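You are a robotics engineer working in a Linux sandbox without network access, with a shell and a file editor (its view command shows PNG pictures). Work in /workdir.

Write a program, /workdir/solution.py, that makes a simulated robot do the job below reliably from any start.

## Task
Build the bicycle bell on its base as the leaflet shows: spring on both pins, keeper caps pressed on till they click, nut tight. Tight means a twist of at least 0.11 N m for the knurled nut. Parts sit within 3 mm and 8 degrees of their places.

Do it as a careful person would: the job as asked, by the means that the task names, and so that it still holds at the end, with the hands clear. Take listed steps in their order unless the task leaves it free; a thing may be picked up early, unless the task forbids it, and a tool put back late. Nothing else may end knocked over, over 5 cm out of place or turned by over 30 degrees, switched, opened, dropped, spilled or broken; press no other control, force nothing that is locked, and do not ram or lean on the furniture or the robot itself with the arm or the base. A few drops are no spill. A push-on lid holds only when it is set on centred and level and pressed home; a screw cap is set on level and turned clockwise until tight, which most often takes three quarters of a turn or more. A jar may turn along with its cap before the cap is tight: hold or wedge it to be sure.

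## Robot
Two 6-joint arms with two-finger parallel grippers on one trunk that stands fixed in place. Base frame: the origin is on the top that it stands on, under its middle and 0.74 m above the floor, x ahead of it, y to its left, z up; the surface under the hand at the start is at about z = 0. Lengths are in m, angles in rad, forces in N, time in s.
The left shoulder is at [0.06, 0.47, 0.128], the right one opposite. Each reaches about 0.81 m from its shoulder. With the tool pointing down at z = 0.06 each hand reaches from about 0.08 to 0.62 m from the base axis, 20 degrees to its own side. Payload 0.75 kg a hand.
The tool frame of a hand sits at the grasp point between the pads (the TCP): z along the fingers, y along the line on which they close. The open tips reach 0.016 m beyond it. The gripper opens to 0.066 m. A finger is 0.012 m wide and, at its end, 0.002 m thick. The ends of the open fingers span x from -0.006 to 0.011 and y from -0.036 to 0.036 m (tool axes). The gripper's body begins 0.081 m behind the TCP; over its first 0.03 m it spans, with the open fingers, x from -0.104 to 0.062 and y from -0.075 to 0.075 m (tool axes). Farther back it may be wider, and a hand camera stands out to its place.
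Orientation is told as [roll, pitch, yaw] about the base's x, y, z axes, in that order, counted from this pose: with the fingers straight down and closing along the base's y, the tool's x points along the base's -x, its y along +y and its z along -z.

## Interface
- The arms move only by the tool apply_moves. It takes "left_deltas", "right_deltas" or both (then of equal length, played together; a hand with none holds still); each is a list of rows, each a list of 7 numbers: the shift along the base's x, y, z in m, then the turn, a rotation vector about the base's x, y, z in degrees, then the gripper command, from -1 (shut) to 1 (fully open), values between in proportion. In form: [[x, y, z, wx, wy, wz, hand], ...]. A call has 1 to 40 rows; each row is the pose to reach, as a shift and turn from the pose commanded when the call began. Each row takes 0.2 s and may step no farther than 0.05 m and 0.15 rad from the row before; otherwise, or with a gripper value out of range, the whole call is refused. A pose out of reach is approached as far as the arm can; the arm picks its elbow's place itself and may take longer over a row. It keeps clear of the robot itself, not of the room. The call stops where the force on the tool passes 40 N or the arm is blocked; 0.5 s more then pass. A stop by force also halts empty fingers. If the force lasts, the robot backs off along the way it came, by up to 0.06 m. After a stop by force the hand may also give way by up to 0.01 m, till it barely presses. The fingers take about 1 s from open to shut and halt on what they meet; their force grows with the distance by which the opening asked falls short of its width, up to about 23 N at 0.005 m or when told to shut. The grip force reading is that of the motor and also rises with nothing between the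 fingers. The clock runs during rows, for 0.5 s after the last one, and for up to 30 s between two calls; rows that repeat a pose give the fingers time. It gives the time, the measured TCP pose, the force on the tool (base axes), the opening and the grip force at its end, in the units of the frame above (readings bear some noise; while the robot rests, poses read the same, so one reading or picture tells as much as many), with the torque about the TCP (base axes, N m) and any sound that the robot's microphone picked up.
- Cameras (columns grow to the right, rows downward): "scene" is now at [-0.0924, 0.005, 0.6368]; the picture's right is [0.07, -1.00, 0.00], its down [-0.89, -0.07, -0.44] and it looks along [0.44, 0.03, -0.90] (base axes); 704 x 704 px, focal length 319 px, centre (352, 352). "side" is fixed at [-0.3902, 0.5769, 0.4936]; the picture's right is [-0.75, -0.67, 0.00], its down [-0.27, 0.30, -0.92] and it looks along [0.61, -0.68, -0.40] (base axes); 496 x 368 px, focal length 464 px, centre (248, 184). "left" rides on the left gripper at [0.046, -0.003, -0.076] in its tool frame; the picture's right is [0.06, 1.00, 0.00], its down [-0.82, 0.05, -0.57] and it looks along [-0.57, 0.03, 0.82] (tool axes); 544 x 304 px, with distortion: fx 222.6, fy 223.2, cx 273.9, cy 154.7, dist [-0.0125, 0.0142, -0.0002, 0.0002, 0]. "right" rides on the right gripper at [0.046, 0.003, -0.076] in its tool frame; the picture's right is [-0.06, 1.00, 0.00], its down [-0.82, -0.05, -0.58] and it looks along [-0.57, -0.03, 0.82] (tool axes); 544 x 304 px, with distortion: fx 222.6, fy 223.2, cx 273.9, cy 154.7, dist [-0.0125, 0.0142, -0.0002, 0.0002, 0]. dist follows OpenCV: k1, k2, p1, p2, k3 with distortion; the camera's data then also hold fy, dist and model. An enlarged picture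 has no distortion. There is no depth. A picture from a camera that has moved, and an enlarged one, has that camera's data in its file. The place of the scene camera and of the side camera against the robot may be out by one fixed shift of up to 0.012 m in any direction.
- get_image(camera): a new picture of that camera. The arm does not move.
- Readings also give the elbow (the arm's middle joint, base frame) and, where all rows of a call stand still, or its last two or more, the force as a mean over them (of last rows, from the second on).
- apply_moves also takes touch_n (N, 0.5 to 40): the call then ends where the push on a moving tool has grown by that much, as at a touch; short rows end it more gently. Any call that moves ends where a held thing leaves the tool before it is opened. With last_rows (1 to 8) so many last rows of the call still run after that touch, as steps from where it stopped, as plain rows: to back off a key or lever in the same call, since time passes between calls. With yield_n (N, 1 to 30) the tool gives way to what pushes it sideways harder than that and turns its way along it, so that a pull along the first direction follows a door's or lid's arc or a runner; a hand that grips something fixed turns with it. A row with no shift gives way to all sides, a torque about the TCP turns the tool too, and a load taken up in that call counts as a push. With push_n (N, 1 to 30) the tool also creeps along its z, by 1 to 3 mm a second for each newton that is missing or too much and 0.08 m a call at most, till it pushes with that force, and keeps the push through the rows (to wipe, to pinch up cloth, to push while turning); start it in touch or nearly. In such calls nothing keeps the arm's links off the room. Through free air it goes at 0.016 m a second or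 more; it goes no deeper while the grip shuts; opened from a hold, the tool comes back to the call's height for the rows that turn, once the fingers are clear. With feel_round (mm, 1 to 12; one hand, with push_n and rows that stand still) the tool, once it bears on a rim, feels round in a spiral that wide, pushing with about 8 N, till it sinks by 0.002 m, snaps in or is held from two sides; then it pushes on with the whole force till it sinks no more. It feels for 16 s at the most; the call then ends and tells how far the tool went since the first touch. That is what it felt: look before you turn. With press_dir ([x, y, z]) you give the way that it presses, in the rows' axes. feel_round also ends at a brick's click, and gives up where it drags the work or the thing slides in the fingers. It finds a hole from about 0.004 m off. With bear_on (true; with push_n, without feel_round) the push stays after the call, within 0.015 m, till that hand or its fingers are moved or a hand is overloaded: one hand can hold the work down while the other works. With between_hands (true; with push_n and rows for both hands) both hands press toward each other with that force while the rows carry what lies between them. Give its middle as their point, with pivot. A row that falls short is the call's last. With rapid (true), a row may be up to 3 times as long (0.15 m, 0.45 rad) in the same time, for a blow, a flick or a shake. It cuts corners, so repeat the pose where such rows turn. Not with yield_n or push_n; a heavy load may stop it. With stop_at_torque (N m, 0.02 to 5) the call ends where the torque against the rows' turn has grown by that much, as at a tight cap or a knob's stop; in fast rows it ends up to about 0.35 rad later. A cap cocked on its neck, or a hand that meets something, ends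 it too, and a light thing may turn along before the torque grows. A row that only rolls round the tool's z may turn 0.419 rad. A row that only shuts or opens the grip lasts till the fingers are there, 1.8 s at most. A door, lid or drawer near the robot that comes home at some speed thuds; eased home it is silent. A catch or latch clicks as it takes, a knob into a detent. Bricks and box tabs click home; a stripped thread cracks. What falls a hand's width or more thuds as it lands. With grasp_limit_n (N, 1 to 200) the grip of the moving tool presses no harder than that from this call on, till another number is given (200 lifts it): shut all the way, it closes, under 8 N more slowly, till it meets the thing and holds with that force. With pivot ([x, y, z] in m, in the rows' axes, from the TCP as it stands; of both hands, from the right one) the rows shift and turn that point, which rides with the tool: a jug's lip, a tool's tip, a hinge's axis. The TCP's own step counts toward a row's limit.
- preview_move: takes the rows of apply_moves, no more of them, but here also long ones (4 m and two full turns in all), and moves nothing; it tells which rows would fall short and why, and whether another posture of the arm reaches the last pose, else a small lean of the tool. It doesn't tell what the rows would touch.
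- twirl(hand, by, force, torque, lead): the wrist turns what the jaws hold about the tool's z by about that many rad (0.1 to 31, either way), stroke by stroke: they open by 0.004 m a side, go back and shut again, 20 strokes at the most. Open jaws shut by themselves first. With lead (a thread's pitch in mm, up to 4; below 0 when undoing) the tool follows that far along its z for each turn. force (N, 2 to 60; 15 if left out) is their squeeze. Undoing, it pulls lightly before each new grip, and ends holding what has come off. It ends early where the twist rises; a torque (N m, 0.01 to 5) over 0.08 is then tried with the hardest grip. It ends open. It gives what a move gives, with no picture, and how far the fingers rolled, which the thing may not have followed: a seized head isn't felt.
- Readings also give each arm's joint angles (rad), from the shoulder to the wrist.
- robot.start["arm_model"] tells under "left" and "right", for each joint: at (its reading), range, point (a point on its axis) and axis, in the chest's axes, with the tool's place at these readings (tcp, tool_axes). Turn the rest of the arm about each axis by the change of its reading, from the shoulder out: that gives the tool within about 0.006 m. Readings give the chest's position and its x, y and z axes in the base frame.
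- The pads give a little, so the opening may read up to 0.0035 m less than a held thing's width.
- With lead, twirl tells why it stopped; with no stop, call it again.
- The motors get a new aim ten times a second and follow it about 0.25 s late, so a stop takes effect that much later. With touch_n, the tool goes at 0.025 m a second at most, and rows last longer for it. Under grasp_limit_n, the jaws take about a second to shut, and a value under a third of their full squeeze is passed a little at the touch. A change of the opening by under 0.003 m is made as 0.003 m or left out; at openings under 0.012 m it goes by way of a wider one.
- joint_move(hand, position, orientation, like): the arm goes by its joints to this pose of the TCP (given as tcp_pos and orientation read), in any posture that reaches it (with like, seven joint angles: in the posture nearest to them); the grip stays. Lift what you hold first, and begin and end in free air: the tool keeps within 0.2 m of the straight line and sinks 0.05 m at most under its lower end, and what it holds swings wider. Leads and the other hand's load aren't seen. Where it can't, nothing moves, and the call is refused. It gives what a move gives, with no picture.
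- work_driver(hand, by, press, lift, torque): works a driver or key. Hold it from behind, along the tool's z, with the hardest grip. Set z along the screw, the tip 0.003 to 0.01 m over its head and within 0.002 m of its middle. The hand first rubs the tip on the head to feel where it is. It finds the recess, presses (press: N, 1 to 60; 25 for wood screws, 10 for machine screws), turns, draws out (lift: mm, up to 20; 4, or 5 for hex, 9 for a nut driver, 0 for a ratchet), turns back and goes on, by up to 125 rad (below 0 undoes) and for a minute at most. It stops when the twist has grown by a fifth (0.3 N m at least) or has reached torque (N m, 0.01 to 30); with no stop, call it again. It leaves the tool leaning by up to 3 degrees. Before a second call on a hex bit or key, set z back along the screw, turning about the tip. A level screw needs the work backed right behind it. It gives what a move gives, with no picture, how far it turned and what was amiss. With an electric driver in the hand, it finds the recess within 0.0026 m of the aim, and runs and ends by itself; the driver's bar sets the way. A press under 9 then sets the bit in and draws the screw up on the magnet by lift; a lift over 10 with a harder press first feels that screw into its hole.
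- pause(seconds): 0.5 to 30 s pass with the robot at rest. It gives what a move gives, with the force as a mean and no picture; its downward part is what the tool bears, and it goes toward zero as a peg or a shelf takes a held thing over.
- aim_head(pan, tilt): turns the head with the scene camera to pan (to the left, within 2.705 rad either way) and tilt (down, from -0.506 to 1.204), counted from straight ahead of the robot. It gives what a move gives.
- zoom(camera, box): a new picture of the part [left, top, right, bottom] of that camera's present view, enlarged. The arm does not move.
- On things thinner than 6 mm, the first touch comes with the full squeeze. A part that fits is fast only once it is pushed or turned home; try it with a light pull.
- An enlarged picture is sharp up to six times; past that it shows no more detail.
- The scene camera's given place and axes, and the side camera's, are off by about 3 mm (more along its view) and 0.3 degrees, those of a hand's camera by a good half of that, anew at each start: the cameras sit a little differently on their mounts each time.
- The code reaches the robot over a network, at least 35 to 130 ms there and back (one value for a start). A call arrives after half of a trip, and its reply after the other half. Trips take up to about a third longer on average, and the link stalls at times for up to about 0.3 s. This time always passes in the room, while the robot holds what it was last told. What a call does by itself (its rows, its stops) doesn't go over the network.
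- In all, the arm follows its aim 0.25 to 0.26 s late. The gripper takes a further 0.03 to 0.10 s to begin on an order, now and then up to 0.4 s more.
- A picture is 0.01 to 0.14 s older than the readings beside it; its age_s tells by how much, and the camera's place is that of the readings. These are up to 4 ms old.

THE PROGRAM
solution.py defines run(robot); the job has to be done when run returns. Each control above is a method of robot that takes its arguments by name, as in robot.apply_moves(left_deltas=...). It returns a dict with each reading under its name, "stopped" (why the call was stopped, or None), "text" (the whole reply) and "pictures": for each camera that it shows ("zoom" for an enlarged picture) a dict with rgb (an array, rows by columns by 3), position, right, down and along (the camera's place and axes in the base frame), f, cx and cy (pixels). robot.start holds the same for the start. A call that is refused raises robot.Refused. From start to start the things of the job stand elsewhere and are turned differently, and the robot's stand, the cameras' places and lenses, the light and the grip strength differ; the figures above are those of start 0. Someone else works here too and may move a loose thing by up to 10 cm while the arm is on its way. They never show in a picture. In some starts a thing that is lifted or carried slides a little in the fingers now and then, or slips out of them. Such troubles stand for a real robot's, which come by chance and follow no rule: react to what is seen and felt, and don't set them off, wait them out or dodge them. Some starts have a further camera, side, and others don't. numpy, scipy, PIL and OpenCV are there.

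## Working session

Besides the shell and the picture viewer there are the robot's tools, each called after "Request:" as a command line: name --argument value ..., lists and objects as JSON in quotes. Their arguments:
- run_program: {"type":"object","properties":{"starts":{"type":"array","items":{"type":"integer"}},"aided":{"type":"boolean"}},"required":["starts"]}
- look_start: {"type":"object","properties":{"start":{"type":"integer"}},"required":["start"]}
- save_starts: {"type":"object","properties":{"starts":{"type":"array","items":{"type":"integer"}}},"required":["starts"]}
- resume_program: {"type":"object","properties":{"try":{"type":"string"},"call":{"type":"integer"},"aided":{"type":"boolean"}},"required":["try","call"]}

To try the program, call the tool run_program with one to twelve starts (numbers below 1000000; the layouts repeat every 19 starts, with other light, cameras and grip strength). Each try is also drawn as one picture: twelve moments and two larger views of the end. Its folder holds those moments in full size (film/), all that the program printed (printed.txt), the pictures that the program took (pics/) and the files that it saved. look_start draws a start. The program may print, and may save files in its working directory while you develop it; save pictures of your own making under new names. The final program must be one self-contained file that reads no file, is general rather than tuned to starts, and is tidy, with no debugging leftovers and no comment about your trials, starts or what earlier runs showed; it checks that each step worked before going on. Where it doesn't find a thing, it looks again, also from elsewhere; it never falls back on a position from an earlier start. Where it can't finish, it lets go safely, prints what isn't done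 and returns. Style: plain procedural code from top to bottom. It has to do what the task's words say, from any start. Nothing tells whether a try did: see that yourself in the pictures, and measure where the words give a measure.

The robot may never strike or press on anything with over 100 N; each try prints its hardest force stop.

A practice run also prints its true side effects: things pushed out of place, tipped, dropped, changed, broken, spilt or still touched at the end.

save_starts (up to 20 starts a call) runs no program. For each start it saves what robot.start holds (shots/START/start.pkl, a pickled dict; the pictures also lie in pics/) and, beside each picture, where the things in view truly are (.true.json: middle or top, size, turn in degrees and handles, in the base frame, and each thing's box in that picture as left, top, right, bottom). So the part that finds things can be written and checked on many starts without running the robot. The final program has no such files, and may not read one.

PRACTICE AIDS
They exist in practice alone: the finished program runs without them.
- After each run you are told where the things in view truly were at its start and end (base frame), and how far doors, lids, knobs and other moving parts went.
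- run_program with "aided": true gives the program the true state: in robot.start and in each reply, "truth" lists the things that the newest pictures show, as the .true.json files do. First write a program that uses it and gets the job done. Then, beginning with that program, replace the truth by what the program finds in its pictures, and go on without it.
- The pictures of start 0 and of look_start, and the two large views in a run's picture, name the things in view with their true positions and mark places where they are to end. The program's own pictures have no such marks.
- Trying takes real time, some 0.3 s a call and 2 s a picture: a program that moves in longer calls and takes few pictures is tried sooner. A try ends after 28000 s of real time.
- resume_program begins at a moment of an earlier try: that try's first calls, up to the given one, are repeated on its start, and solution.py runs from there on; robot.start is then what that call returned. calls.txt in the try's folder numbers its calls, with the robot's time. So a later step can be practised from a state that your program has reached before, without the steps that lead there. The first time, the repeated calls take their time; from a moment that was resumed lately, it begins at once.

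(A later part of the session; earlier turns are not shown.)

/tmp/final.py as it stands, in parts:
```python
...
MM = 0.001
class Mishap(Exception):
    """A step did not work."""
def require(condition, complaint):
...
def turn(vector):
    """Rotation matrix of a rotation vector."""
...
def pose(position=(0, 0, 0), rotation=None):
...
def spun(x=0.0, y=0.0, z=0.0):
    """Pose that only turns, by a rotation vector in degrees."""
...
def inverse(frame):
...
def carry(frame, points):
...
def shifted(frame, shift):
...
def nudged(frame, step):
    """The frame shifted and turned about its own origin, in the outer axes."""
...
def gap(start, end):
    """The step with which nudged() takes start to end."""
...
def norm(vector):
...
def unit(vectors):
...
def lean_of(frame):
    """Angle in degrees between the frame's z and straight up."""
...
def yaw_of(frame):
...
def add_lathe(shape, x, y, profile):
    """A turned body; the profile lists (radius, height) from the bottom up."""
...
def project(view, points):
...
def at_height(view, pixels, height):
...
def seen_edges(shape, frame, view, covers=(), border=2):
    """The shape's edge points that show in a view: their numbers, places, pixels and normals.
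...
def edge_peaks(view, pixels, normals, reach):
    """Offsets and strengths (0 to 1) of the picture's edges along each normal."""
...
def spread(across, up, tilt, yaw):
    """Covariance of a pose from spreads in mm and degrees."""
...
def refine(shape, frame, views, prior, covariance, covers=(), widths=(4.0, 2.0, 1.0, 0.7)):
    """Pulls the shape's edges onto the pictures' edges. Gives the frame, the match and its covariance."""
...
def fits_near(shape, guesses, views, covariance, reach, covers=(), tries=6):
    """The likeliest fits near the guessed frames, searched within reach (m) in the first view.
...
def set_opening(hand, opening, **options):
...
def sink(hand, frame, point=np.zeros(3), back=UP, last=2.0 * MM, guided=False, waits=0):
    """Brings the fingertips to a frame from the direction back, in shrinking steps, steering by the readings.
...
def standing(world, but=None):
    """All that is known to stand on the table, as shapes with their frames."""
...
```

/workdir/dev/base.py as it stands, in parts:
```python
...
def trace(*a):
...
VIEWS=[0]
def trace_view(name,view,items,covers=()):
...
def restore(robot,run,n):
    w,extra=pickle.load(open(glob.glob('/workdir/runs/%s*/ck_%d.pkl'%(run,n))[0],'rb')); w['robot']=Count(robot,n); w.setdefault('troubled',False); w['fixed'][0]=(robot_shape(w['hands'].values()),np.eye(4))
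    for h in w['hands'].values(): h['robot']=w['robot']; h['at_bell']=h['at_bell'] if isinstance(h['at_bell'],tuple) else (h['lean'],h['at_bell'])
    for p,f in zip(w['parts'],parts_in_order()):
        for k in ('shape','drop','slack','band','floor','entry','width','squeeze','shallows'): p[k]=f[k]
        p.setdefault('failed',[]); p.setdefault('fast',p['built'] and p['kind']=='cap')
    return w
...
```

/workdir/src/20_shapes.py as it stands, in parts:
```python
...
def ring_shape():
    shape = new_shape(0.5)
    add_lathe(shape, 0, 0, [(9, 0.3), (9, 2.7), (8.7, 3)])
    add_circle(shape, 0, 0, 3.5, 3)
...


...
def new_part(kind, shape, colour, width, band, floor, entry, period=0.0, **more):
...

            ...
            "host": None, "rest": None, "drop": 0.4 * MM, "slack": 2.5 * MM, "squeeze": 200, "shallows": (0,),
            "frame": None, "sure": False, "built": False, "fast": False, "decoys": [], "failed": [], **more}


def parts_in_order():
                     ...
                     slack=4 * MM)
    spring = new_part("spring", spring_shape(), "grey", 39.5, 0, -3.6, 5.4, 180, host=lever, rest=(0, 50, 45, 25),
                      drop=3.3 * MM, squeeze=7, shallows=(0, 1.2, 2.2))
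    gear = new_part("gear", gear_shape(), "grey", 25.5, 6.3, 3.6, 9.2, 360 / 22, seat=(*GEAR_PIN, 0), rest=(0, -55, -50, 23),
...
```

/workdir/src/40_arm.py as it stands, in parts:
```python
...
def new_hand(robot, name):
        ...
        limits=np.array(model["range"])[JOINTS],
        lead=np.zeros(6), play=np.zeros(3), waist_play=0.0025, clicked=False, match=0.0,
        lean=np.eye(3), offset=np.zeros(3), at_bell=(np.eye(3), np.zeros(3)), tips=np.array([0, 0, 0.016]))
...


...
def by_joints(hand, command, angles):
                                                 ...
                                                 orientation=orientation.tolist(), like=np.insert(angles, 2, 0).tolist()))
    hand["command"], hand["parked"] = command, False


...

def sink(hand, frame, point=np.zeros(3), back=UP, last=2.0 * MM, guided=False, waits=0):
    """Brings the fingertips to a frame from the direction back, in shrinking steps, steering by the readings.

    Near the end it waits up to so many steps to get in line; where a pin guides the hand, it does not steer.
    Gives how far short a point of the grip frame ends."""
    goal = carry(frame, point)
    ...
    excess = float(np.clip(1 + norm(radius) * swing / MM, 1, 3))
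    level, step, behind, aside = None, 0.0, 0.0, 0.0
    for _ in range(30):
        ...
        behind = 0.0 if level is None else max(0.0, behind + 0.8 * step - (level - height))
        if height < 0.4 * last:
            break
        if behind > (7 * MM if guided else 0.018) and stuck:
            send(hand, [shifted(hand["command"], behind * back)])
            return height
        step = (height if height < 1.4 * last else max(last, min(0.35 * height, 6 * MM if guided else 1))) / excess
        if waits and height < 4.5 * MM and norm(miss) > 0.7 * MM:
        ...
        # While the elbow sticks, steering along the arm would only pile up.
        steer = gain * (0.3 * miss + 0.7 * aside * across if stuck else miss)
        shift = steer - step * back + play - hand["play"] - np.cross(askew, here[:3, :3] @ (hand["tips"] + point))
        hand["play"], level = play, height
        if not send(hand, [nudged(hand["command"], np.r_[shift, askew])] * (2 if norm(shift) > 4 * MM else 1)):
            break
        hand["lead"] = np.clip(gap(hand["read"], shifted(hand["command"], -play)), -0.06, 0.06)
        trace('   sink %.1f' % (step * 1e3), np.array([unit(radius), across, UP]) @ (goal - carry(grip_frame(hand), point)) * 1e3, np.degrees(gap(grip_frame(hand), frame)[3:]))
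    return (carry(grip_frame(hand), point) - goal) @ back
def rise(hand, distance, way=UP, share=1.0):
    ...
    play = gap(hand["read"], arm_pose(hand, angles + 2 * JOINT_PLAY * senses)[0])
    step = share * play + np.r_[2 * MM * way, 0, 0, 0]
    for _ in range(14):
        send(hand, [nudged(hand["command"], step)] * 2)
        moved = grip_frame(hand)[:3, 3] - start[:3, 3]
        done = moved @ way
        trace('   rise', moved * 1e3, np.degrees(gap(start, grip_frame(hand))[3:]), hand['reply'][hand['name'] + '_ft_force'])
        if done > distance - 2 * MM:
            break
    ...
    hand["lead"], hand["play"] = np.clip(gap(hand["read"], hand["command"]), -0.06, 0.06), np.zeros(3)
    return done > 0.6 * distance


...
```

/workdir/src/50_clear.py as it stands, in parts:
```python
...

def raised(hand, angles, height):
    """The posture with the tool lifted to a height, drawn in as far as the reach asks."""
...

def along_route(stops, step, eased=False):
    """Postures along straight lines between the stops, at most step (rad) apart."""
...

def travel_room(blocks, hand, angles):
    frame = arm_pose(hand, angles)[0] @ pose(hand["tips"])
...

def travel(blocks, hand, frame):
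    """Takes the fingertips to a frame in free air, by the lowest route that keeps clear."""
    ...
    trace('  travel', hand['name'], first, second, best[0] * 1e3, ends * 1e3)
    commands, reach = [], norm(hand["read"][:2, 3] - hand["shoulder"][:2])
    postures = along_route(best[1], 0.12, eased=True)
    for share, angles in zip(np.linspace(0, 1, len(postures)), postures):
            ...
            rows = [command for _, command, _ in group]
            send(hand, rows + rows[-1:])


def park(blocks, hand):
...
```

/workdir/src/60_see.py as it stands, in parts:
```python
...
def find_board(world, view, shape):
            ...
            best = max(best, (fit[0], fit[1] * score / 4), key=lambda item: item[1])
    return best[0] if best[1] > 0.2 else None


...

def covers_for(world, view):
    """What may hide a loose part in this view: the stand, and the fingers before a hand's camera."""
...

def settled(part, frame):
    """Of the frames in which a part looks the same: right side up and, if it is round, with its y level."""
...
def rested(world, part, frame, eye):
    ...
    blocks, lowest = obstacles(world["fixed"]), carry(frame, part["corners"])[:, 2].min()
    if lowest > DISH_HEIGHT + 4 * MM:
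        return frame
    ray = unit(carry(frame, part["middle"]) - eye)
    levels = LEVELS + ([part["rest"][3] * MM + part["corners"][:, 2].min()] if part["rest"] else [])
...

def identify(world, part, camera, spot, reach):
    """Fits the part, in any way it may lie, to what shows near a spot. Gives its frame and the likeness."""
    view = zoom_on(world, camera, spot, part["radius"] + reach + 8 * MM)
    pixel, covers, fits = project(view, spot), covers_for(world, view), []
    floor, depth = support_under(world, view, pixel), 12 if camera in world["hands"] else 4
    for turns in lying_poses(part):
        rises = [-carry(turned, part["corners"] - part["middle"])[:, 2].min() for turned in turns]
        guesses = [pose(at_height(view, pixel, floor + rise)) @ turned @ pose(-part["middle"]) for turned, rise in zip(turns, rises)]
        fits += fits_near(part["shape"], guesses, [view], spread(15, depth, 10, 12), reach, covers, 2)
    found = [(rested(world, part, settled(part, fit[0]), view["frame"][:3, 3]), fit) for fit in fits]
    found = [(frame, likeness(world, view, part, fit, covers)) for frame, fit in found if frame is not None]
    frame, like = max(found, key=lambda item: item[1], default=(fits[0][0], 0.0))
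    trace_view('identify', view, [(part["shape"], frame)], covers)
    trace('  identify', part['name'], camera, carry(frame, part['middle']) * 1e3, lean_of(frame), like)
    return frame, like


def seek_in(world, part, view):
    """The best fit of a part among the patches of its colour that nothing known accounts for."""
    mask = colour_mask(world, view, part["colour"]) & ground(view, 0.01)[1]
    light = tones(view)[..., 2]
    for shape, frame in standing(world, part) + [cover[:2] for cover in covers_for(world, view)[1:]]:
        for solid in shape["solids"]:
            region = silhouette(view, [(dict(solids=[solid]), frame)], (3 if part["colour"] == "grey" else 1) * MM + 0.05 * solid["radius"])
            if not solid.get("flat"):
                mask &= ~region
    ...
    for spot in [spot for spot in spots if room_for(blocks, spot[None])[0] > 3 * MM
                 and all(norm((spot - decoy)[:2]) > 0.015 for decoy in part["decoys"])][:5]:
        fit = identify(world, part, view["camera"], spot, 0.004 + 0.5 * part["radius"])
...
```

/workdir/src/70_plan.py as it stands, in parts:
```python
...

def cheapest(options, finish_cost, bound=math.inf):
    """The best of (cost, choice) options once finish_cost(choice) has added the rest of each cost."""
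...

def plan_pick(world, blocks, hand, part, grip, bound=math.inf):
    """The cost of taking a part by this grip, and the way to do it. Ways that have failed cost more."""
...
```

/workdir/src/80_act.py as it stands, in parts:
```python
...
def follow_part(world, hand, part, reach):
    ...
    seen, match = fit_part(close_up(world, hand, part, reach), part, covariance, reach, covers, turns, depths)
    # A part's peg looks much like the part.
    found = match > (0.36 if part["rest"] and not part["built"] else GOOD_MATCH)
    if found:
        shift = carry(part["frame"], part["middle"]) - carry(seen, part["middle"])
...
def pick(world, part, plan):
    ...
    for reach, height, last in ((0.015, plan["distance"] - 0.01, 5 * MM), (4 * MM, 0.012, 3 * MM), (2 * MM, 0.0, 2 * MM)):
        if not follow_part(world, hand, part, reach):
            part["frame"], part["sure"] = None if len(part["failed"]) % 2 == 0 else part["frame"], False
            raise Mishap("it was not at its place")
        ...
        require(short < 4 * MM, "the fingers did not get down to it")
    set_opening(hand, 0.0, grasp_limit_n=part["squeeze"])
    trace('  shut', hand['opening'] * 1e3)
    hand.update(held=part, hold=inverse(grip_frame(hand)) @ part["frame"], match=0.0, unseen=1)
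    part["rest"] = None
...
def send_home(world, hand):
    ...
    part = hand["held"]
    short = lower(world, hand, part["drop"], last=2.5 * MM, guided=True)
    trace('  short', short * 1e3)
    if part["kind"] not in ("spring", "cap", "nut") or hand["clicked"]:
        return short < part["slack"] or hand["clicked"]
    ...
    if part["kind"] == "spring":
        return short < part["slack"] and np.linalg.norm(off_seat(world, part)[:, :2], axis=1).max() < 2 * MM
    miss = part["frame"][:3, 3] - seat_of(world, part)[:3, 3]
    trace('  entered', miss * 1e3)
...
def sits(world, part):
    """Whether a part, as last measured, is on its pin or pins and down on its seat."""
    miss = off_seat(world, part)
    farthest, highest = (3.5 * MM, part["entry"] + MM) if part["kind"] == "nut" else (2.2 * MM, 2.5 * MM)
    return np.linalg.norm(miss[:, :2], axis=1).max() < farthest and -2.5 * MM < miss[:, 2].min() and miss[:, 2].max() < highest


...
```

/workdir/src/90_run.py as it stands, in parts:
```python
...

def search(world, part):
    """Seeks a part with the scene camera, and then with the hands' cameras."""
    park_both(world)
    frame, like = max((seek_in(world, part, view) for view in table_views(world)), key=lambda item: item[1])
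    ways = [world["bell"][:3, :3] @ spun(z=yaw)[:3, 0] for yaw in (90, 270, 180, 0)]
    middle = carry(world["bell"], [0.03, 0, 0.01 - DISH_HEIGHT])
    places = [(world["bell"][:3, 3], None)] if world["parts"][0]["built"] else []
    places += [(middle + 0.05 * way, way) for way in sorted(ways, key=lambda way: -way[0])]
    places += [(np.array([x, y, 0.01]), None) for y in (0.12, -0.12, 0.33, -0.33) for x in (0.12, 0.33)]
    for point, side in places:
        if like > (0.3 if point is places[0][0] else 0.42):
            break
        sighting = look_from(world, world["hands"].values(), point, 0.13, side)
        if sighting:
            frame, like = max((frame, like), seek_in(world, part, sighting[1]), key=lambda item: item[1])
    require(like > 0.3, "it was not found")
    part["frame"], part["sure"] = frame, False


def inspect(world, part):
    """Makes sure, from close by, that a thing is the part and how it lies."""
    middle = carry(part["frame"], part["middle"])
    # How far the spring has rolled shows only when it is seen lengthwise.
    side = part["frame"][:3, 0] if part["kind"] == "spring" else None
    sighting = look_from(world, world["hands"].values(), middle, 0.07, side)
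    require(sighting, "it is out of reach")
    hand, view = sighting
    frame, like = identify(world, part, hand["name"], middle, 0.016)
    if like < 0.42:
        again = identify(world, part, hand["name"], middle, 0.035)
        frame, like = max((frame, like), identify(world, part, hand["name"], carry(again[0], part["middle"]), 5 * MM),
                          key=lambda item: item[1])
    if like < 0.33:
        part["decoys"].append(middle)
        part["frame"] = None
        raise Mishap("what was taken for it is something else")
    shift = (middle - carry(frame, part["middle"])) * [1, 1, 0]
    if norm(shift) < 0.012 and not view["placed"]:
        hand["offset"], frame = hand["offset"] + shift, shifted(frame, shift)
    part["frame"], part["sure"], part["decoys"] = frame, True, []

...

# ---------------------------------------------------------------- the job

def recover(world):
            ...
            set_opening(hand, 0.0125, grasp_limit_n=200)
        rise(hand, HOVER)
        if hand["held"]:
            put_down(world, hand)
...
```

```bash
cd /workdir; cp -r src /tmp/src_030; cat > /tmp/e.py <<'E'
exec(open('/workdir/dev/ed.py').read())
# --- shapes
sub('20_shapes.py','add_lathe(shape, 0, 0, [(9, 0.3), (9, 2.7), (8.7, 3)])','add_lathe(shape, 0, 0, [(8.95, 0.2), (8.95, 2.85)])')
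sub('20_shapes.py','39.5, 0, -3.6, 5.4, 180','39.5, 0, -2.9, 5.4, 180')
sub('20_shapes.py','drop=3.3 * MM, squeeze=7, shallows=(0, 1.2, 2.2))','drop=2.7 * MM, squeeze=7, shallows=(0, 0.8, 1.5))')
# --- arm
sub('40_arm.py','''    hand["command"], hand["parked"] = command, False
''','''    stopped = hand["reply"]["stopped"]
    hand["command"], hand["parked"] = hand["read"] if stopped else command, False
    require(not stopped, stopped)
''')
sub('40_arm.py','lead=np.zeros(6), play','lead=np.zeros(6), retreat=None, play')
sub('40_arm.py','last=2.0 * MM, guided=False, waits=0):','last=2.0 * MM, guided=False, waits=0, stray=math.inf):')
sub('40_arm.py','''where a pin guides the hand, it does not steer.
    Gives how far short a point of the grip frame ends."""''','''where a pin guides the hand, it hardly steers.
    Gives how far short a point of the grip frame ends, or infinity if it gets farther than stray off its line."""''')
sub('40_arm.py','level, step, behind, aside = None, 0.0, 0.0, 0.0','level, step, behind, aside, free_force = None, 0.0, 0.0, 0.0, 0.0')
sub('40_arm.py','''        if height < 0.4 * last:
            break
        if behind > (7 * MM if guided else 0.018) and stuck:
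            send(hand, [shifted(hand["command"], behind * back)])
            return height
''','''        force = back @ hand["reply"][hand["name"] + "_ft_force"]
        free_force = free_force if stuck else max(force, 4.0)
        if norm(miss) > stray:
            return math.inf
        if height < 0.4 * last:
            break
        if stuck and (behind > (7 * MM if guided else 0.018) or force > free_force + 12):
            send(hand, [shifted(hand["command"], behind * back)])
            return height
''')
sub('40_arm.py','''        steer = gain * (0.3 * miss + 0.7 * aside * across if stuck else miss)
''','''        steer = gain * (0.3 * miss + 0.7 * aside * across if stuck else miss)
        if guided and norm(miss) > MM:
            steer = 0.5 * (miss - MM * unit(miss))
''')
sub('40_arm.py',"np.degrees(gap(grip_frame(hand), frame)[3:]))","np.degrees(gap(grip_frame(hand), frame)[3:]), 'F%.0f' % (back @ hand['reply'][hand['name'] + '_ft_force']))")
sub('40_arm.py','''        send(hand, [nudged(hand["command"], step)] * 2)
        moved''','''        refusals += not send(hand, [nudged(hand["command"], step)] * 2)
        moved''')
sub('40_arm.py','''    step = share * play + np.r_[2 * MM * way, 0, 0, 0]
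''','''    step, refusals = share * play + np.r_[2 * MM * way, 0, 0, 0], 0
''')
sub('40_arm.py','if done > distance - 2 * MM:','if done > distance - 2 * MM or refusals > 3:')
sub('40_arm.py','''    return done > 0.6 * distance
''','''

def retreat(hand):
    """Goes straight back to where the hand's last journey ended."""
    if hand["retreat"] is not None and norm(hand["retreat"] - hand["read"][:3, 3]) > 8 * MM:
        way = hand["retreat"] - hand["read"][:3, 3]
        hand["retreat"] = None
        rise(hand, norm(way), unit(way))
''')
# --- travel
between('50_clear.py','def raised(','def along_route','''def moved(hand, angles, shift):
    """The posture with the tool shifted, and drawn in as far as the reach asks."""
    frame = shifted(arm_pose(hand, angles)[0], shift)
    while arm_angles(hand, frame)[2] < 0.6 and norm(frame[:2, 3] - hand["shoulder"][:2]) > 0.1:
        frame[:2, 3] -= 0.01 * unit(frame[:2, 3] - hand["shoulder"][:2])
    return within_limits(hand, arm_angles(hand, frame, angles[4]))


''')
between('50_clear.py','def travel(','    commands, reach =','''def length_of(first, second):
    return np.abs((second - first) * [1, 1, 1, 0.5, 0.5, 0.35]).max()


def danger(blocks, hand, angles):
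    return math.exp((0.035 - travel_room(blocks, hand, angles)) / 0.007)


def risk(blocks, hand, first, second, step=0.04):
    """The length of the way between two postures, with each bit counted the more, the nearer it comes to something."""
    length = length_of(first, second)
    postures = np.linspace(first, second, int(length / step) + 2)
    return length * (1 + np.mean([danger(blocks, hand, angles) for angles in (postures[1:] + postures[:-1]) / 2]))


def ways_out(blocks, hand, angles):
    """The best few postures in the open that lie straight up or back from this one, each with its risk."""
    frame, found = arm_pose(hand, angles)[0], []
    back, inward = -frame[:3, 2], unit((hand["shoulder"] - frame[:3, 3]) * [1, 1, 0])
    ways = [UP] + ([back, back + UP] if back[2] < 0.98 else [])
    if travel_room(blocks, hand, angles) < 0.025:
        ways += [UP + 0.6 * turn(UP * angle) @ inward for angle in np.arange(4) * np.pi / 2]
    for way in ways:
        for distance in (0.02, 0.05, 0.1, 0.17):
            end = moved(hand, angles, distance * unit(way))
            cost = risk(blocks, hand, angles, end, 0.025)
            found.append((cost + 0.2 * danger(blocks, hand, end), cost, end))
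    return [item[1:] for item in sorted(found, key=lambda item: item[0])[:3]]


def plan_route(blocks, hand, start, goal):
    """The stops of the least risky way between two postures."""
    def finish_cost(stops):
        legs = list(zip(stops, stops[1:]))
        return sum(risk(blocks, hand, *leg) - length_of(*leg) for leg in legs), [start, *stops, goal]

    options = []
    for (out_cost, first), (in_cost, last) in itertools.product(ways_out(blocks, hand, start), ways_out(blocks, hand, goal)):
        middle = (first + last) / 2
        for stops in ([first, last], [first, moved(hand, middle, 0.1 * UP), last],
                      [first, moved(hand, first, 0.12 * UP), moved(hand, last, 0.12 * UP), last]):
            options.append((out_cost + in_cost + sum(map(length_of, stops, stops[1:])) + 0.1 * len(stops), stops))
    return cheapest(options, finish_cost)[1]


def travel(blocks, hand, frame):
    """Takes the fingertips to a frame in free air."""
    route = plan_route(blocks, hand, angles_now(hand, hand["read"]), within_limits(hand, arm_angles(hand, as_read(hand, frame))))
    trace_route(blocks, hand, route)
    hand["retreat"] = None
''')
sub('50_clear.py','along_route(best[1], 0.12, eased=True)','along_route(route, 0.12)')
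between('50_clear.py','def along_route','def travel_room','''def along_route(stops, step):
    """Postures along straight lines between the stops, at most step (rad) apart, and closer near both ends."""
    marks = np.r_[0, np.cumsum(np.abs(np.diff(stops, axis=0)).max(1) + 1e-6)]
    shares = np.linspace(0, 1, int(1.5 * marks[-1] / step) + 3)
    shares = shares * shares * (3 - 2 * shares)
    return np.array([np.interp(shares * marks[-1], marks, column) for column in np.transpose(stops)]).T


''')
sub('50_clear.py','''            send(hand, rows + rows[-1:])
''','''            send(hand, rows + rows[-1:])
    hand["retreat"] = hand["read"][:3, 3]
''')
s=open('/workdir/src/70_plan.py').read(); i=s.index('def cheapest'); j=s.index('def plan_pick'); ch=s[i:j]
open('/workdir/src/70_plan.py','w').write(s[:i]+s[j:]); sub('50_clear.py','def length_of',ch+'def length_of')
sub('90_run.py','''        rise(hand, HOVER)
        if hand["held"]:''','''        retreat(hand)
        if hand["held"]:''')
E
python /tmp/e.py; cat >> dev/base.py <<'E'
def trace_route(blocks,hand,route):
    if DEBUG:
        R=[min(travel_room(blocks,hand,a) for a in np.linspace(p,q,int(length_of(p,q)/.04)+2)) for p,q in zip(route,route[1:])]
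        trace('  travel',hand['name'],len(route),np.round(np.array(R)*1e3),np.round(np.array([travel_room(blocks,hand,route[0]),travel_room(blocks,hand,route[-1])])*1e3))
E
cat > /tmp/a.py <<'E'
exec(open('/workdir/dev/plan.py').read().split("if __name__")[0])
DEBUG=sys.stdout
for n in (8,1):
    w=offline(n); last={k:arm_angles(h,pose([*h["shoulder"][:2] + [0.2, 0], 0.23], DOWN)) for k,h in w['hands'].items()}
    for p in w['parts']:
        c,pl=plan_direct(w,p)
        if not pl: c,pl=plan_relay(w,p)
        h=pl['hand']; h['opening']=pl['opening']; B=obstacles(standing(w))
        g=within_limits(h,arm_angles(h,as_read(h,shifted(p['frame']@pl['grip'],(pl['distance']+.02)*pl['back'])))); t=time.time(); r=plan_route(B,h,last[h['name']],g); print(p['name'],'%.1fs'%(time.time()-t),end=''); trace_route(B,h,r)
        if 'seat_turn' in pl:
            h['held']=p; h['hold']=inverse(pl['grip']); h['turn']=pl['seat_turn']; B=obstacles(standing(w))
            g1=within_limits(h,arm_angles(h,as_read(h,shifted(p['frame']@pl['grip'],pl['distance']*pl['back']))))
            g=within_limits(h,arm_angles(h,as_read(h,aim(w,h,hover_over(w,p)+.005)))); t=time.time(); r=plan_route(B,h,g1,g); print('   carry %.1fs'%(time.time()-t),'top %.2f'%max(arm_pose(h,a)[0][2,3] for a in r),end=''); trace_route(B,h,r); h['held']=None
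        last[h['name']]=g; p['frame']=seat_of(w,p); p['built']=True
E
python /tmp/a.py
```

```text
lever 0.3s  travel right 4 [121.  62.  42.] [121.  42.]
   carry 0.8s top 0.21  travel right 4 [35. 45. 21.] [35. 21.]
spring 1.5s  travel right 5 [25. 44. 39. 22.] [25. 22.]
   carry 1.6s top 0.21  travel right 4 [22. 46. 19.] [22. 19.]
gear 0.6s  travel right 4 [19. 51. 50.] [19. 50.]
   carry 0.6s top 0.21  travel right 4 [35. 40. 21.] [35. 21.]
rotor 0.7s  travel right 5 [24. 41. 64. 44.] [24. 44.]
   carry 0.2s top 0.21  travel right 4 [31. 31. 30.] [31. 30.]
first ring 0.2s  travel left 4 [121.  68.  48.] [121.  48.]
   carry 0.8s top 0.25  travel left 4 [32. 51. 20.] [32. 20.]
second ring 0.6s  travel left 4 [20. 52. 48.] [20. 48.]
   carry 0.5s top 0.21  travel left 4 [29. 55. 19.] [29. 19.]
first cap 0.5s  travel left 4 [19. 47. 46.] [19. 46.]
   carry 0.8s top 0.21  travel left 4 [32. 43. 21.] [32. 21.]
second cap 0.8s  travel left 4 [22. 65. 49.] [22. 49.]
   carry 0.6s top 0.21  travel left 4 [35. 59. 21.] [35. 21.]
dome 0.7s  travel left 4 [22. 48. 47.] [22. 47.]
   carry 0.5s top 0.24  travel left 4 [17. 49. 36.] [17. 36.]
nut 2.5s  travel right 5 [46. 66. 37. 28.] [46. 32.]
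lever 0.2s  travel left 4 [121.  62.  42.] [121.  42.]
   carry 0.7s top 0.21  travel left 4 [35. 63. 21.] [35. 21.]
spring 1.4s  travel left 4 [23. 60. 28.] [23. 31.]
   carry 1.3s top 0.33  travel left 4 [23. 58. 19.] [23. 19.]
gear 0.5s  travel left 4 [ 19. 100.  50.] [19. 50.]
   carry 0.5s top 0.21  travel left 4 [35. 63. 21.] [35. 21.]
rotor 0.7s  travel left 4 [24. 45. 28.] [24. 28.]
   carry 1.4s top 0.25  travel left 5 [24. 44. 48. 30.] [24. 30.]
first ring 0.3s  travel right 4 [121.  62.  43.] [121.  43.]
   carry 1.0s top 0.26  travel right 4 [28. 42. 20.] [28. 20.]
second ring 0.8s  travel right 4 [20. 44. 48.] [20. 48.]
   carry 0.7s top 0.21  travel right 4 [32. 52. 21.] [32. 21.]
first cap 0.8s  travel right 4 [22. 54. 43.] [22. 43.]
   carry 0.8s top 0.21  travel right 4 [32. 44. 21.] [32. 21.]
second cap 0.8s  travel right 4 [23. 57. 48.] [23. 48.]
   carry 0.7s top 0.21  travel right 4 [33. 49. 21.] [33. 21.]
dome 0.8s  travel left 4 [41. 45. 18.] [41. 18.]
   carry 0.9s top 0.29  travel left 5 [-0. 39. 41. 36.] [ 1. 36.]
nut 1.4s  travel left 4 [43. 45. 23.] [43. 23.]
   carry 0.9s top 0.35  travel left 4 [13. 41. 30.] [13. 30.]
```

```bash
cd /workdir; cp /tmp/a.py dev/routes.py; cat > /tmp/e.py <<'E'
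exec(open('/workdir/dev/ed.py').read())
sub('50_clear.py','''    return math.exp((0.035 - travel_room(blocks, hand, angles)) / 0.007)
''','''    """How bad a posture is on the way: near to something or, with a load, needlessly high."""
    lofty = max(0, arm_pose(hand, angles)[0][2, 3] - 0.17) if hand["held"] else 0
    return math.exp((0.032 - travel_room(blocks, hand, angles)) / 0.007) + 20 * lofty
''')
sub('50_clear.py','''        for stops in ([first, last], [first, moved(hand, middle, 0.1 * UP), last],
                      [first, moved(hand, first, 0.12 * UP), moved(hand, last, 0.12 * UP), last]):
''','''        level = UP * max(0, arm_pose(hand, last)[0][2, 3] - arm_pose(hand, first)[0][2, 3])
        for stops in ([first, last], [first, moved(hand, first, level), last], [first, moved(hand, middle, 0.08 * UP), last],
                      [first, moved(hand, first, 0.12 * UP), moved(hand, last, 0.12 * UP), last]):
''')
# boards stand on the table
sub('60_see.py','''    return best[0] if best[1] > 0.2 else None
''','''    if best[1] < 0.2:
        return None
    top = at_height(view, project(view, carry(best[0], BOARD_TOP * UP)), BOARD_TOP)
    return pose(top - BOARD_TOP * UP, turn(UP * math.radians(yaw_of(best[0]))))
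''')
between('60_see.py','def covers_for','def settled','''def covers_for(world, view, part):
    """What may hide a loose part in this view: the fingers before a hand's camera, the stand and what is built on it."""
    hand = world["hands"].get(view["camera"])
    built = [(other["shape"], other["frame"], 0.3 * MM) for other in world["parts"] if other["built"] and other is not part]
    return ([finger_cover(hand)] if hand else []) + [(world["stand"], world["bell"], 0.0)] + built


def unexplained(view, pixels, normals, known, scale):
    """For each edge point, whether no edge of a known thing runs there too. The scale is in pixels per m."""
    apart = pixels[:, None] - known[0]
    near = (np.abs((apart * known[1]).sum(2)) < 1.2 * MM * scale) & (np.linalg.norm(apart, axis=2) < 2.5 * MM * scale)
    return ~(near & (np.abs(normals @ known[1].T) > 0.9)).any(1)


def likeness(world, view, part, frame, covers, known):
    """How well a fit is borne out: by edges that nothing else accounts for, by its colour, and by other colours around it."""
    placed, eye = [(part["shape"], frame)], view["frame"][:3, 3]
    _, _, pixels, normals = seen_edges(part["shape"], frame, view, covers)
    seen = ~silhouette(view, [cover[:2] for cover in covers[:view["camera"] in world["hands"]]], MM)
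    inside = silhouette(view, placed) & seen
    if inside.sum() < 20 or len(pixels) < 12:
        return 0.0
    offsets, strengths = edge_peaks(view, pixels, normals, 4)
    borne = (strengths * np.exp(-0.5 * (offsets / 1.2) ** 2)).max(1)
    match = (borne * (0.25 + 0.75 * unexplained(view, pixels, normals, known, view["f"] / norm(frame[:3, 3] - eye)))).mean()
    match *= min(1, 0.35 + len(pixels) / len(seen_edges(part["shape"], frame, view, border=-2000)[0]))
    bore = part["shape"].get("bore")
    if bore and len(seen_edges(bore, frame, view, covers)[0]) > 20:
        match *= min(1.2, 0.5 + refine(bore, frame, [view], frame, spread(0.3, 0.3, 0.1, 0.1), covers, (1.5, 1.0))[1])
    if part["kind"] == "spring":
        match *= min(1, np.median(np.hypot(view["gx"], view["gy"]).sum(2)[inside]) / (6 * view["grain"]))
    colour = colour_mask(world, view, part["colour"])
    around = silhouette(view, placed, 3 * MM) & ~silhouette(view, placed, MM) & seen
    return match * min(1, 0.6 + colour[inside].mean()) * (1 - 0.3 * colour[around].sum() / max(1, around.sum()))


''')
sub('60_see.py','''    if lowest > DISH_HEIGHT + 4 * MM:
        return frame
''','''    if lowest > DISH_HEIGHT + 3 * MM and norm((frame - world["bell"])[:2, 3]) < 0.045:
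        return frame
''')
between('60_see.py','def identify','def seek_in','''def identify(world, part, camera, spot, reach):
    """Fits the part, in any way it may lie, to what shows near a spot. Gives its frame and the likeness."""
    view = zoom_on(world, camera, spot, part["radius"] + reach + 8 * MM)
    pixel, eye, covers, fits = project(view, spot), view["frame"][:3, 3], covers_for(world, view, part), []
    floor, depth = support_under(world, view, pixel), 12 if camera in world["hands"] else 4
    for turns in lying_poses(part):
        heights = [floor - carry(turned, part["corners"] - part["middle"])[:, 2].min() for turned in turns]
        guesses = [pose(at_height(view, pixel, height)) @ turned @ pose(-part["middle"]) for turned, height in zip(turns, heights)]
        fits += fits_near(part["shape"], guesses, [view], spread(15, depth, 10, 12), reach, covers, 3)
    nearby = [item for item in standing(world, part)[1:] if norm((item[1][:3, 3] - spot)[:2]) < 0.2]
    known = seen_edges(dict(pieces=[(world["stand"], world["bell"])] + nearby), np.eye(4), view)[2:]
    best = fits[0][0], 0.0
    for seen, match, _ in sorted(fits, key=lambda fit: -fit[1]):
        frame = rested(world, part, settled(part, seen), eye) if 1.5 * match > best[1] else None
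        if frame is not None:
            # A fit that must be moved far along the line of sight is of the wrong size.
            stretch = norm(carry(frame, part["middle"]) - eye) / norm(carry(seen, part["middle"]) - eye)
            like = likeness(world, view, part, seen, covers, known) * math.exp(-((stretch - 1) / 0.12) ** 2)
            best = max(best, (frame, like), key=lambda item: item[1])
    trace_view('identify', view, [(part["shape"], best[0])], covers)
    trace_identify(world, part, view, spot, reach, *best)
    return best


''')
sub('60_see.py','for cover in covers_for(world, view)[1:]]:','for cover in covers_for(world, view, part)[:view["camera"] in world["hands"]]]:')
# following
sub('80_act.py','''    # A part's peg looks much like the part.
    found = match > (0.36 if part["rest"] and not part["built"] else GOOD_MATCH)
''','''    # At the first look, a part's peg may be taken for the part.
    found = match > (0.22 if reach < 5 * MM else 0.36 if part["rest"] else GOOD_MATCH)
''')
sub('80_act.py','''        if not follow_part(world, hand, part, reach):
            part["frame"]''','''        if not follow_part(world, hand, part, reach) and height > 0:
            part["frame"]''')
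sub('80_act.py','''    set_opening(hand, 0.0, grasp_limit_n=part["squeeze"])
    trace('  shut', hand['opening'] * 1e3)
''','''    if short < -1.5 * MM:
        rise(hand, 8 * MM, back)
        sink(hand, shifted(part["frame"] @ grip, MM * back), back=back, last=1.5 * MM)
    set_opening(hand, 0.0, grasp_limit_n=part["squeeze"])
    trace('  shut', hand['opening'] * 1e3, short * 1e3, gap(part['frame'] @ grip, grip_frame(hand))[:3] * 1e3)
''')
sub('80_act.py','last=2.5 * MM, guided=True)\n    trace(\'  short\', short * 1e3)\n    if part["kind"] not in ("spring", "cap", "nut") or hand["clicked"]:',
 'last=2.5 * MM, guided=True, stray=3.3 * MM)\n    trace(\'  short\', short * 1e3)\n    if part["kind"] not in ("spring", "cap", "nut") or hand["clicked"] or short == math.inf:')
sub('80_act.py','''        return short < part["slack"] and np.linalg.norm(off_seat(world, part)[:, :2], axis=1).max() < 2 * MM
''','''        miss = off_seat(world, part)
        aside, above = np.linalg.norm(miss[:, :2], axis=1).max(), miss[:, 2].max() - part["entry"]
        return (aside < 2 * MM and above < 0) or (aside < MM and above < 1.8 * MM)
''')
# search
between('90_run.py','def search(','# ---------------------------------------------------------------- the job','''def search(world, part):
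    """Seeks a part with the scene camera, and then with the hands' cameras."""
    park_both(world)
    frame, like = max((seek_in(world, part, view) for view in table_views(world)), key=lambda item: item[1])
    if part["rest"] and part["frame"] is not None:
        if identify(world, part, "scene", carry(part["frame"], part["middle"]), 3 * MM)[1] > max(0.35, 0.8 * like):
            return
    part["frame"], part["rest"] = None, None
    ways = [world["bell"][:3, :3] @ spun(z=yaw)[:3, 0] for yaw in (90, 270, 180, 0)]
    middle = carry(world["bell"], [0.03, 0, 0.01 - DISH_HEIGHT])
    places = [(world["bell"][:3, 3], None)] if world["parts"][0]["built"] else []
    places += [(middle + 0.05 * way, way) for way in sorted(ways, key=lambda way: -way[0])]
    places += [(np.array([x, y, 0.01]), None) for y in (0.12, -0.12, 0.33, -0.33) for x in (0.12, 0.33)]
    for index, (point, side) in enumerate(places):
        if like > (0.42 if 0 < index < 5 else 0.3):
            break
        sighting = look_from(world, world["hands"].values(), point, 0.13, side)
        if sighting:
            frame, like = max((frame, like), seek_in(world, part, sighting[1]), key=lambda item: item[1])
    if like < 0.3 and part["decoys"]:
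        # Nothing else is left, so the likeliest of the things that were turned down gets another chance.
        frame, like = max((frame, like), *part["decoys"], key=lambda item: item[1])
        part["decoys"], part["doubt"] = [], 0.7 * part["doubt"]
    require(like > 0.2, "it was not found")
    part["frame"], part["sure"] = frame, False


def inspect(world, part):
    """Makes sure, from close by, that a thing is the part and how it lies. In doubt, it looks again from elsewhere."""
    middle, lying = carry(part["frame"], part["middle"]), part["frame"]
    # How far the spring has rolled shows only when it is seen lengthwise.
    side, best = lying[:3, 0] if part["kind"] == "spring" else None, (lying, 0.0)
    for reach in (0.016, 0.03):
        sighting = look_from(world, world["hands"].values(), middle, 0.07, side)
        if not sighting:
            break
        hand, view = sighting
        frame, like = identify(world, part, hand["name"], middle, reach)
        shift = (middle - carry(frame, part["middle"])) * [1, 1, 0]
        if norm(shift) < 0.012 and not view["placed"]:
            hand["offset"], frame = hand["offset"] + shift, shifted(frame, shift)
        best = max(best, (frame, like), key=lambda item: item[1])
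        if like > 0.42:
            break
        side = turn(UP * 2) @ unit((view["frame"][:3, 3] - middle) * [1, 1, 0])
    if best[1] < part["doubt"]:
        part["decoys"].append((lying, best[1]))
        part["frame"], part["rest"] = None, None
        raise Mishap("what was taken for it is something else")
    part["frame"], part["sure"], part["decoys"] = best[0], True, []


def find_again(world, part):
    """Finds a part that is not where it was. Its board may have been moved, or else the part alone."""
    place_on_boards(world, survey(world))
    search(world, part)


''')
sub('90_run.py','''        part["decoys"].append((lying, best[1]))
        part["frame"], part["rest"] = None, None
''','''        part["decoys"].append((lying, best[1]))
        part["frame"] = None
''')
sub('60_see.py','norm((spot - decoy)[:2]) > 0.015 for decoy in part["decoys"]','norm((spot - carry(decoy, part["middle"]))[:2]) > 0.015 for decoy, _ in part["decoys"]')
sub('20_shapes.py','"decoys": [], ','"decoys": [], "doubt": 0.33, ')
E
python /tmp/e.py; cat >> dev/base.py <<'E'
def trace_identify(world,part,view,spot,reach,frame,like):
    if not DEBUG: return
    T=[t for t in TRUTH.values() if t['name'].split()[-1]==part['kind']]; c=carry(frame,part['middle'])
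    t=min(T,key=lambda t:norm(np.array(t['centre'][:2])-c[:2]),default=None)
    trace('  identify',part['name'],view['camera'],np.round(c*1e3),round(lean_of(frame)),like,*(['| true',np.round(np.array(t['centre'])*1e3),t['tilt']] if t else []))
    hand=world['hands'].get(view['camera'])
    pickle.dump(dict(n=VIEWS[0],part=part['name'],spot=spot,reach=reach,truth=T,like=like,frame=frame,bell=world['bell'],fixed=[(len(s['solids']),len(s['points']),F) for s,F in world['fixed']],
        parts=[{k:p[k] for k in('frame','built','rest')} for p in world['parts']],table=world['lenses'][view['camera']]['table'],finger=hand and (hand['opening'],grip_frame(hand))),open('v/id_%03d.pkl'%VIEWS[0],'wb'))
TRUTH={}
CHAOS=dict(p=0,arm=None,left=0,rng=None,world=None,done={})
def _count_getattr(s,n):
    def f(**k):
        s.n+=1; C=CHAOS; w=C['world']; drop=False
        if n=='apply_moves' and C['p'] and w:
            key=[q for q in k if q.endswith('_deltas')][0]; h=w['hands'][key[:-7]]
            if h['held'] is None: C['arm']=None
            elif C['arm'] is None and len(k[key])>8:
                C['arm']=h['held']['name']; C['left']=-1
                if C['rng'].random()<C['p'] and not C['done'].get(C['arm']) and C['arm'] in C['kinds']: C['left']=0 if C['rng'].random()<.6 else int(C['rng'].integers(1,16))
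            if C['arm'] and C['left']>=0:
                if C['left']==0:
                    R=k[key]; i=int(C['rng'].integers(0,len(R))); R=(R+[R[-1]]*3)[:min(40,i+4)]; g=min(1,2*(h['opening']+.012)/.066-1)
                    k[key]=[r[:6]+[g if j>=i else r[6]] for j,r in enumerate(R)]; drop=True; C['done'][C['arm']]=1
                C['left']-=1
        r=getattr(s.r,n)(**k)
        if drop:
            s.n+=1; r=dict(s.r.apply_moves(**{key:[[0]*6+[-1]]*3})); r['stopped']='CHAOS the held thing left the tool'; trace('CHAOS drop',C['arm'],r[key[:-7]+'_tcp_pos'])
        T=r.get('truth') or []
        for name in {t['name'] for t in T}:
            new=[t for t in T if t['name']==name]
            if len(new)>1 or name.split()[-1] not in('ring','cap'):
                for q in [q for q in TRUTH if q[0]==name]: del TRUTH[q]
            for t in new: TRUTH[name,tuple(t['centre'])]=t
        return r
    return f
Count.__getattr__=_count_getattr
def chaos_run(robot,p,kinds=None,tries=7):
    global new_world,persist
    _nw,_ps=new_world,persist
    def new_world(r):
        CHAOS['world']=_nw(r); return CHAOS['world']
    def persist(world,what,n,step,*a):
        ok=_ps(world,what,min(n,tries),step,*a)
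        if not ok and step is fit_on:
            trace('GIVEUP',what); print('GIVEUP',what); a[0]['frame']=None
            return what not in('lever','rotor','dome')
        return ok
    CHAOS.update(p=p,kinds=kinds or [q['name'] for q in parts_in_order()],rng=np.random.default_rng(int(abs(robot.start['left_tcp_pos'][0])*1e4+abs(robot.start['right_tcp_pos'][2])*1e5)))
    dev_run(robot)
E
sed -i "s/p.setdefault('failed',\[\]);/p.setdefault('failed',[]); p.setdefault('doubt',.33);/; s/h\['robot'\]=w\['robot'\]; h\['at_bell'\]/h['robot']=w['robot']; h.setdefault('retreat',None); h['at_bell']/" dev/base.py
python dev/build.py; python dev/routes.py | grep carry | head -12
cat > /tmp/a.py <<'E'
exec(open('/workdir/dev/rv.py').read())
DEBUG=sys.stdout
import os; os.chdir('/tmp')
_t=trace_identify
for run,vi,name,spot in (('029_start9',91,'spring',(180,60,17)),('029_start9',101,'spring',(257,-34,81)),('029_start12',201,'nut',(56,-214,8)),('029_start12',202,'nut',(56,-214,8)),('029_start3',120,'first ring',(181,101,16)),('029_start3',124,'first ring',(181,101,16)),('029_start3',146,'first ring',(132,-49,8)),('029_start8',23,'nut',(92,-11,14))):
    L=open('/workdir/runs/%s/dbg.txt'%run).read().split('[v%d '%vi)[0]; n=int(L.split('#### checkpoint ')[-1].split()[0])
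    w=restore(type('R',(),dict(start={},Refused=Exception))(),run,n)
    for s,F in w['fixed'][-2:]: F[2,3]=0
    view,fr,cov=loadv(run,vi,.066); cam=view['camera']
    zoom_on=lambda *a:view
    if cam!='scene':
        d=pickle.load(open('/workdir/runs/%s/v/%03d.pkl'%(run,vi),'rb')); G=d['covers'][1][1]; finger_cover=lambda h:(fingers_shape(.066),G,MM)
    t=time.time(); identify(w,part_of(w,name),cam,np.array(spot)*MM,.016 if cam!='scene' else .008); print('%.1fs'%(time.time()-t))
E
rm -rf /tmp/v; python /tmp/a.py | grep -v "\[v" | paste - -
```

```text
unused top: set()
shadow in add_prism {'corner'}
shadow in outlines {'high', 'low'}
shadow in edge_peaks {'slide'}
shadow in sink {'askew', 'play'}
shadow in rise {'moved', 'play'}
shadow in zoom_on {'high', 'low'}
shadow in lying_poses {'roll'}
unused in unexplained {'view'}
shadow in reach_cost {'rise'}
shadow in plan_seat {'rise', 'seat'}
shadow in plan_direct {'grips'}
shadow in sight_surroundings {'twist'}
shadow in sight_bell {'seat'}
lines 2409 long 27
   carry 1.3s top 0.19  travel right 4 [35. 30. 21.] [35. 21.]
   carry 1.8s top 0.18  travel right 4 [22. 32. 19.] [22. 19.]
   carry 0.7s top 0.19  travel right 4 [35. 29. 21.] [35. 21.]
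   carry 0.2s top 0.21  travel right 4 [31. 31. 30.] [31. 30.]
   carry 1.8s top 0.22  travel left 5 [32. 51. 34. 20.] [32. 20.]
   carry 0.5s top 0.18  travel left 4 [29. 34. 19.] [29. 19.]
   carry 1.1s top 0.19  travel left 4 [32. 32. 21.] [32. 21.]
   carry 0.6s top 0.19  travel left 4 [35. 35. 21.] [35. 21.]
   carry 2.1s top 0.21  travel left 4 [17. 29. 36.] [17. 36.]
   carry 0.8s top 0.19  travel left 4 [35. 36. 21.] [35. 21.]
   carry 2.1s top 0.21  travel left 4 [23. 36. 19.] [23. 19.]
   carry 1.4s top 0.19  travel left 4 [35. 37. 21.] [35. 21.]
  identify spring left [183.  56.  17.] 1 0.82	0.6s
  identify spring left [272. -36.  89.] 71 0.13	0.6s
  identify nut right [  54. -210.    8.] 88 0.29	0.4s
  identify nut right [  57. -212.    8.] 90 0.47	0.4s
  identify first ring scene [180. 101.  17.] 8 0.57	0.5s
  identify first ring left [182. 101.  16.] 2 0.79	0.3s
  identify first ring right [143. -59.   9.] 88 0.29	0.3s
  identify nut right [ 92. -11.  14.] 86 0.44	0.3s
```

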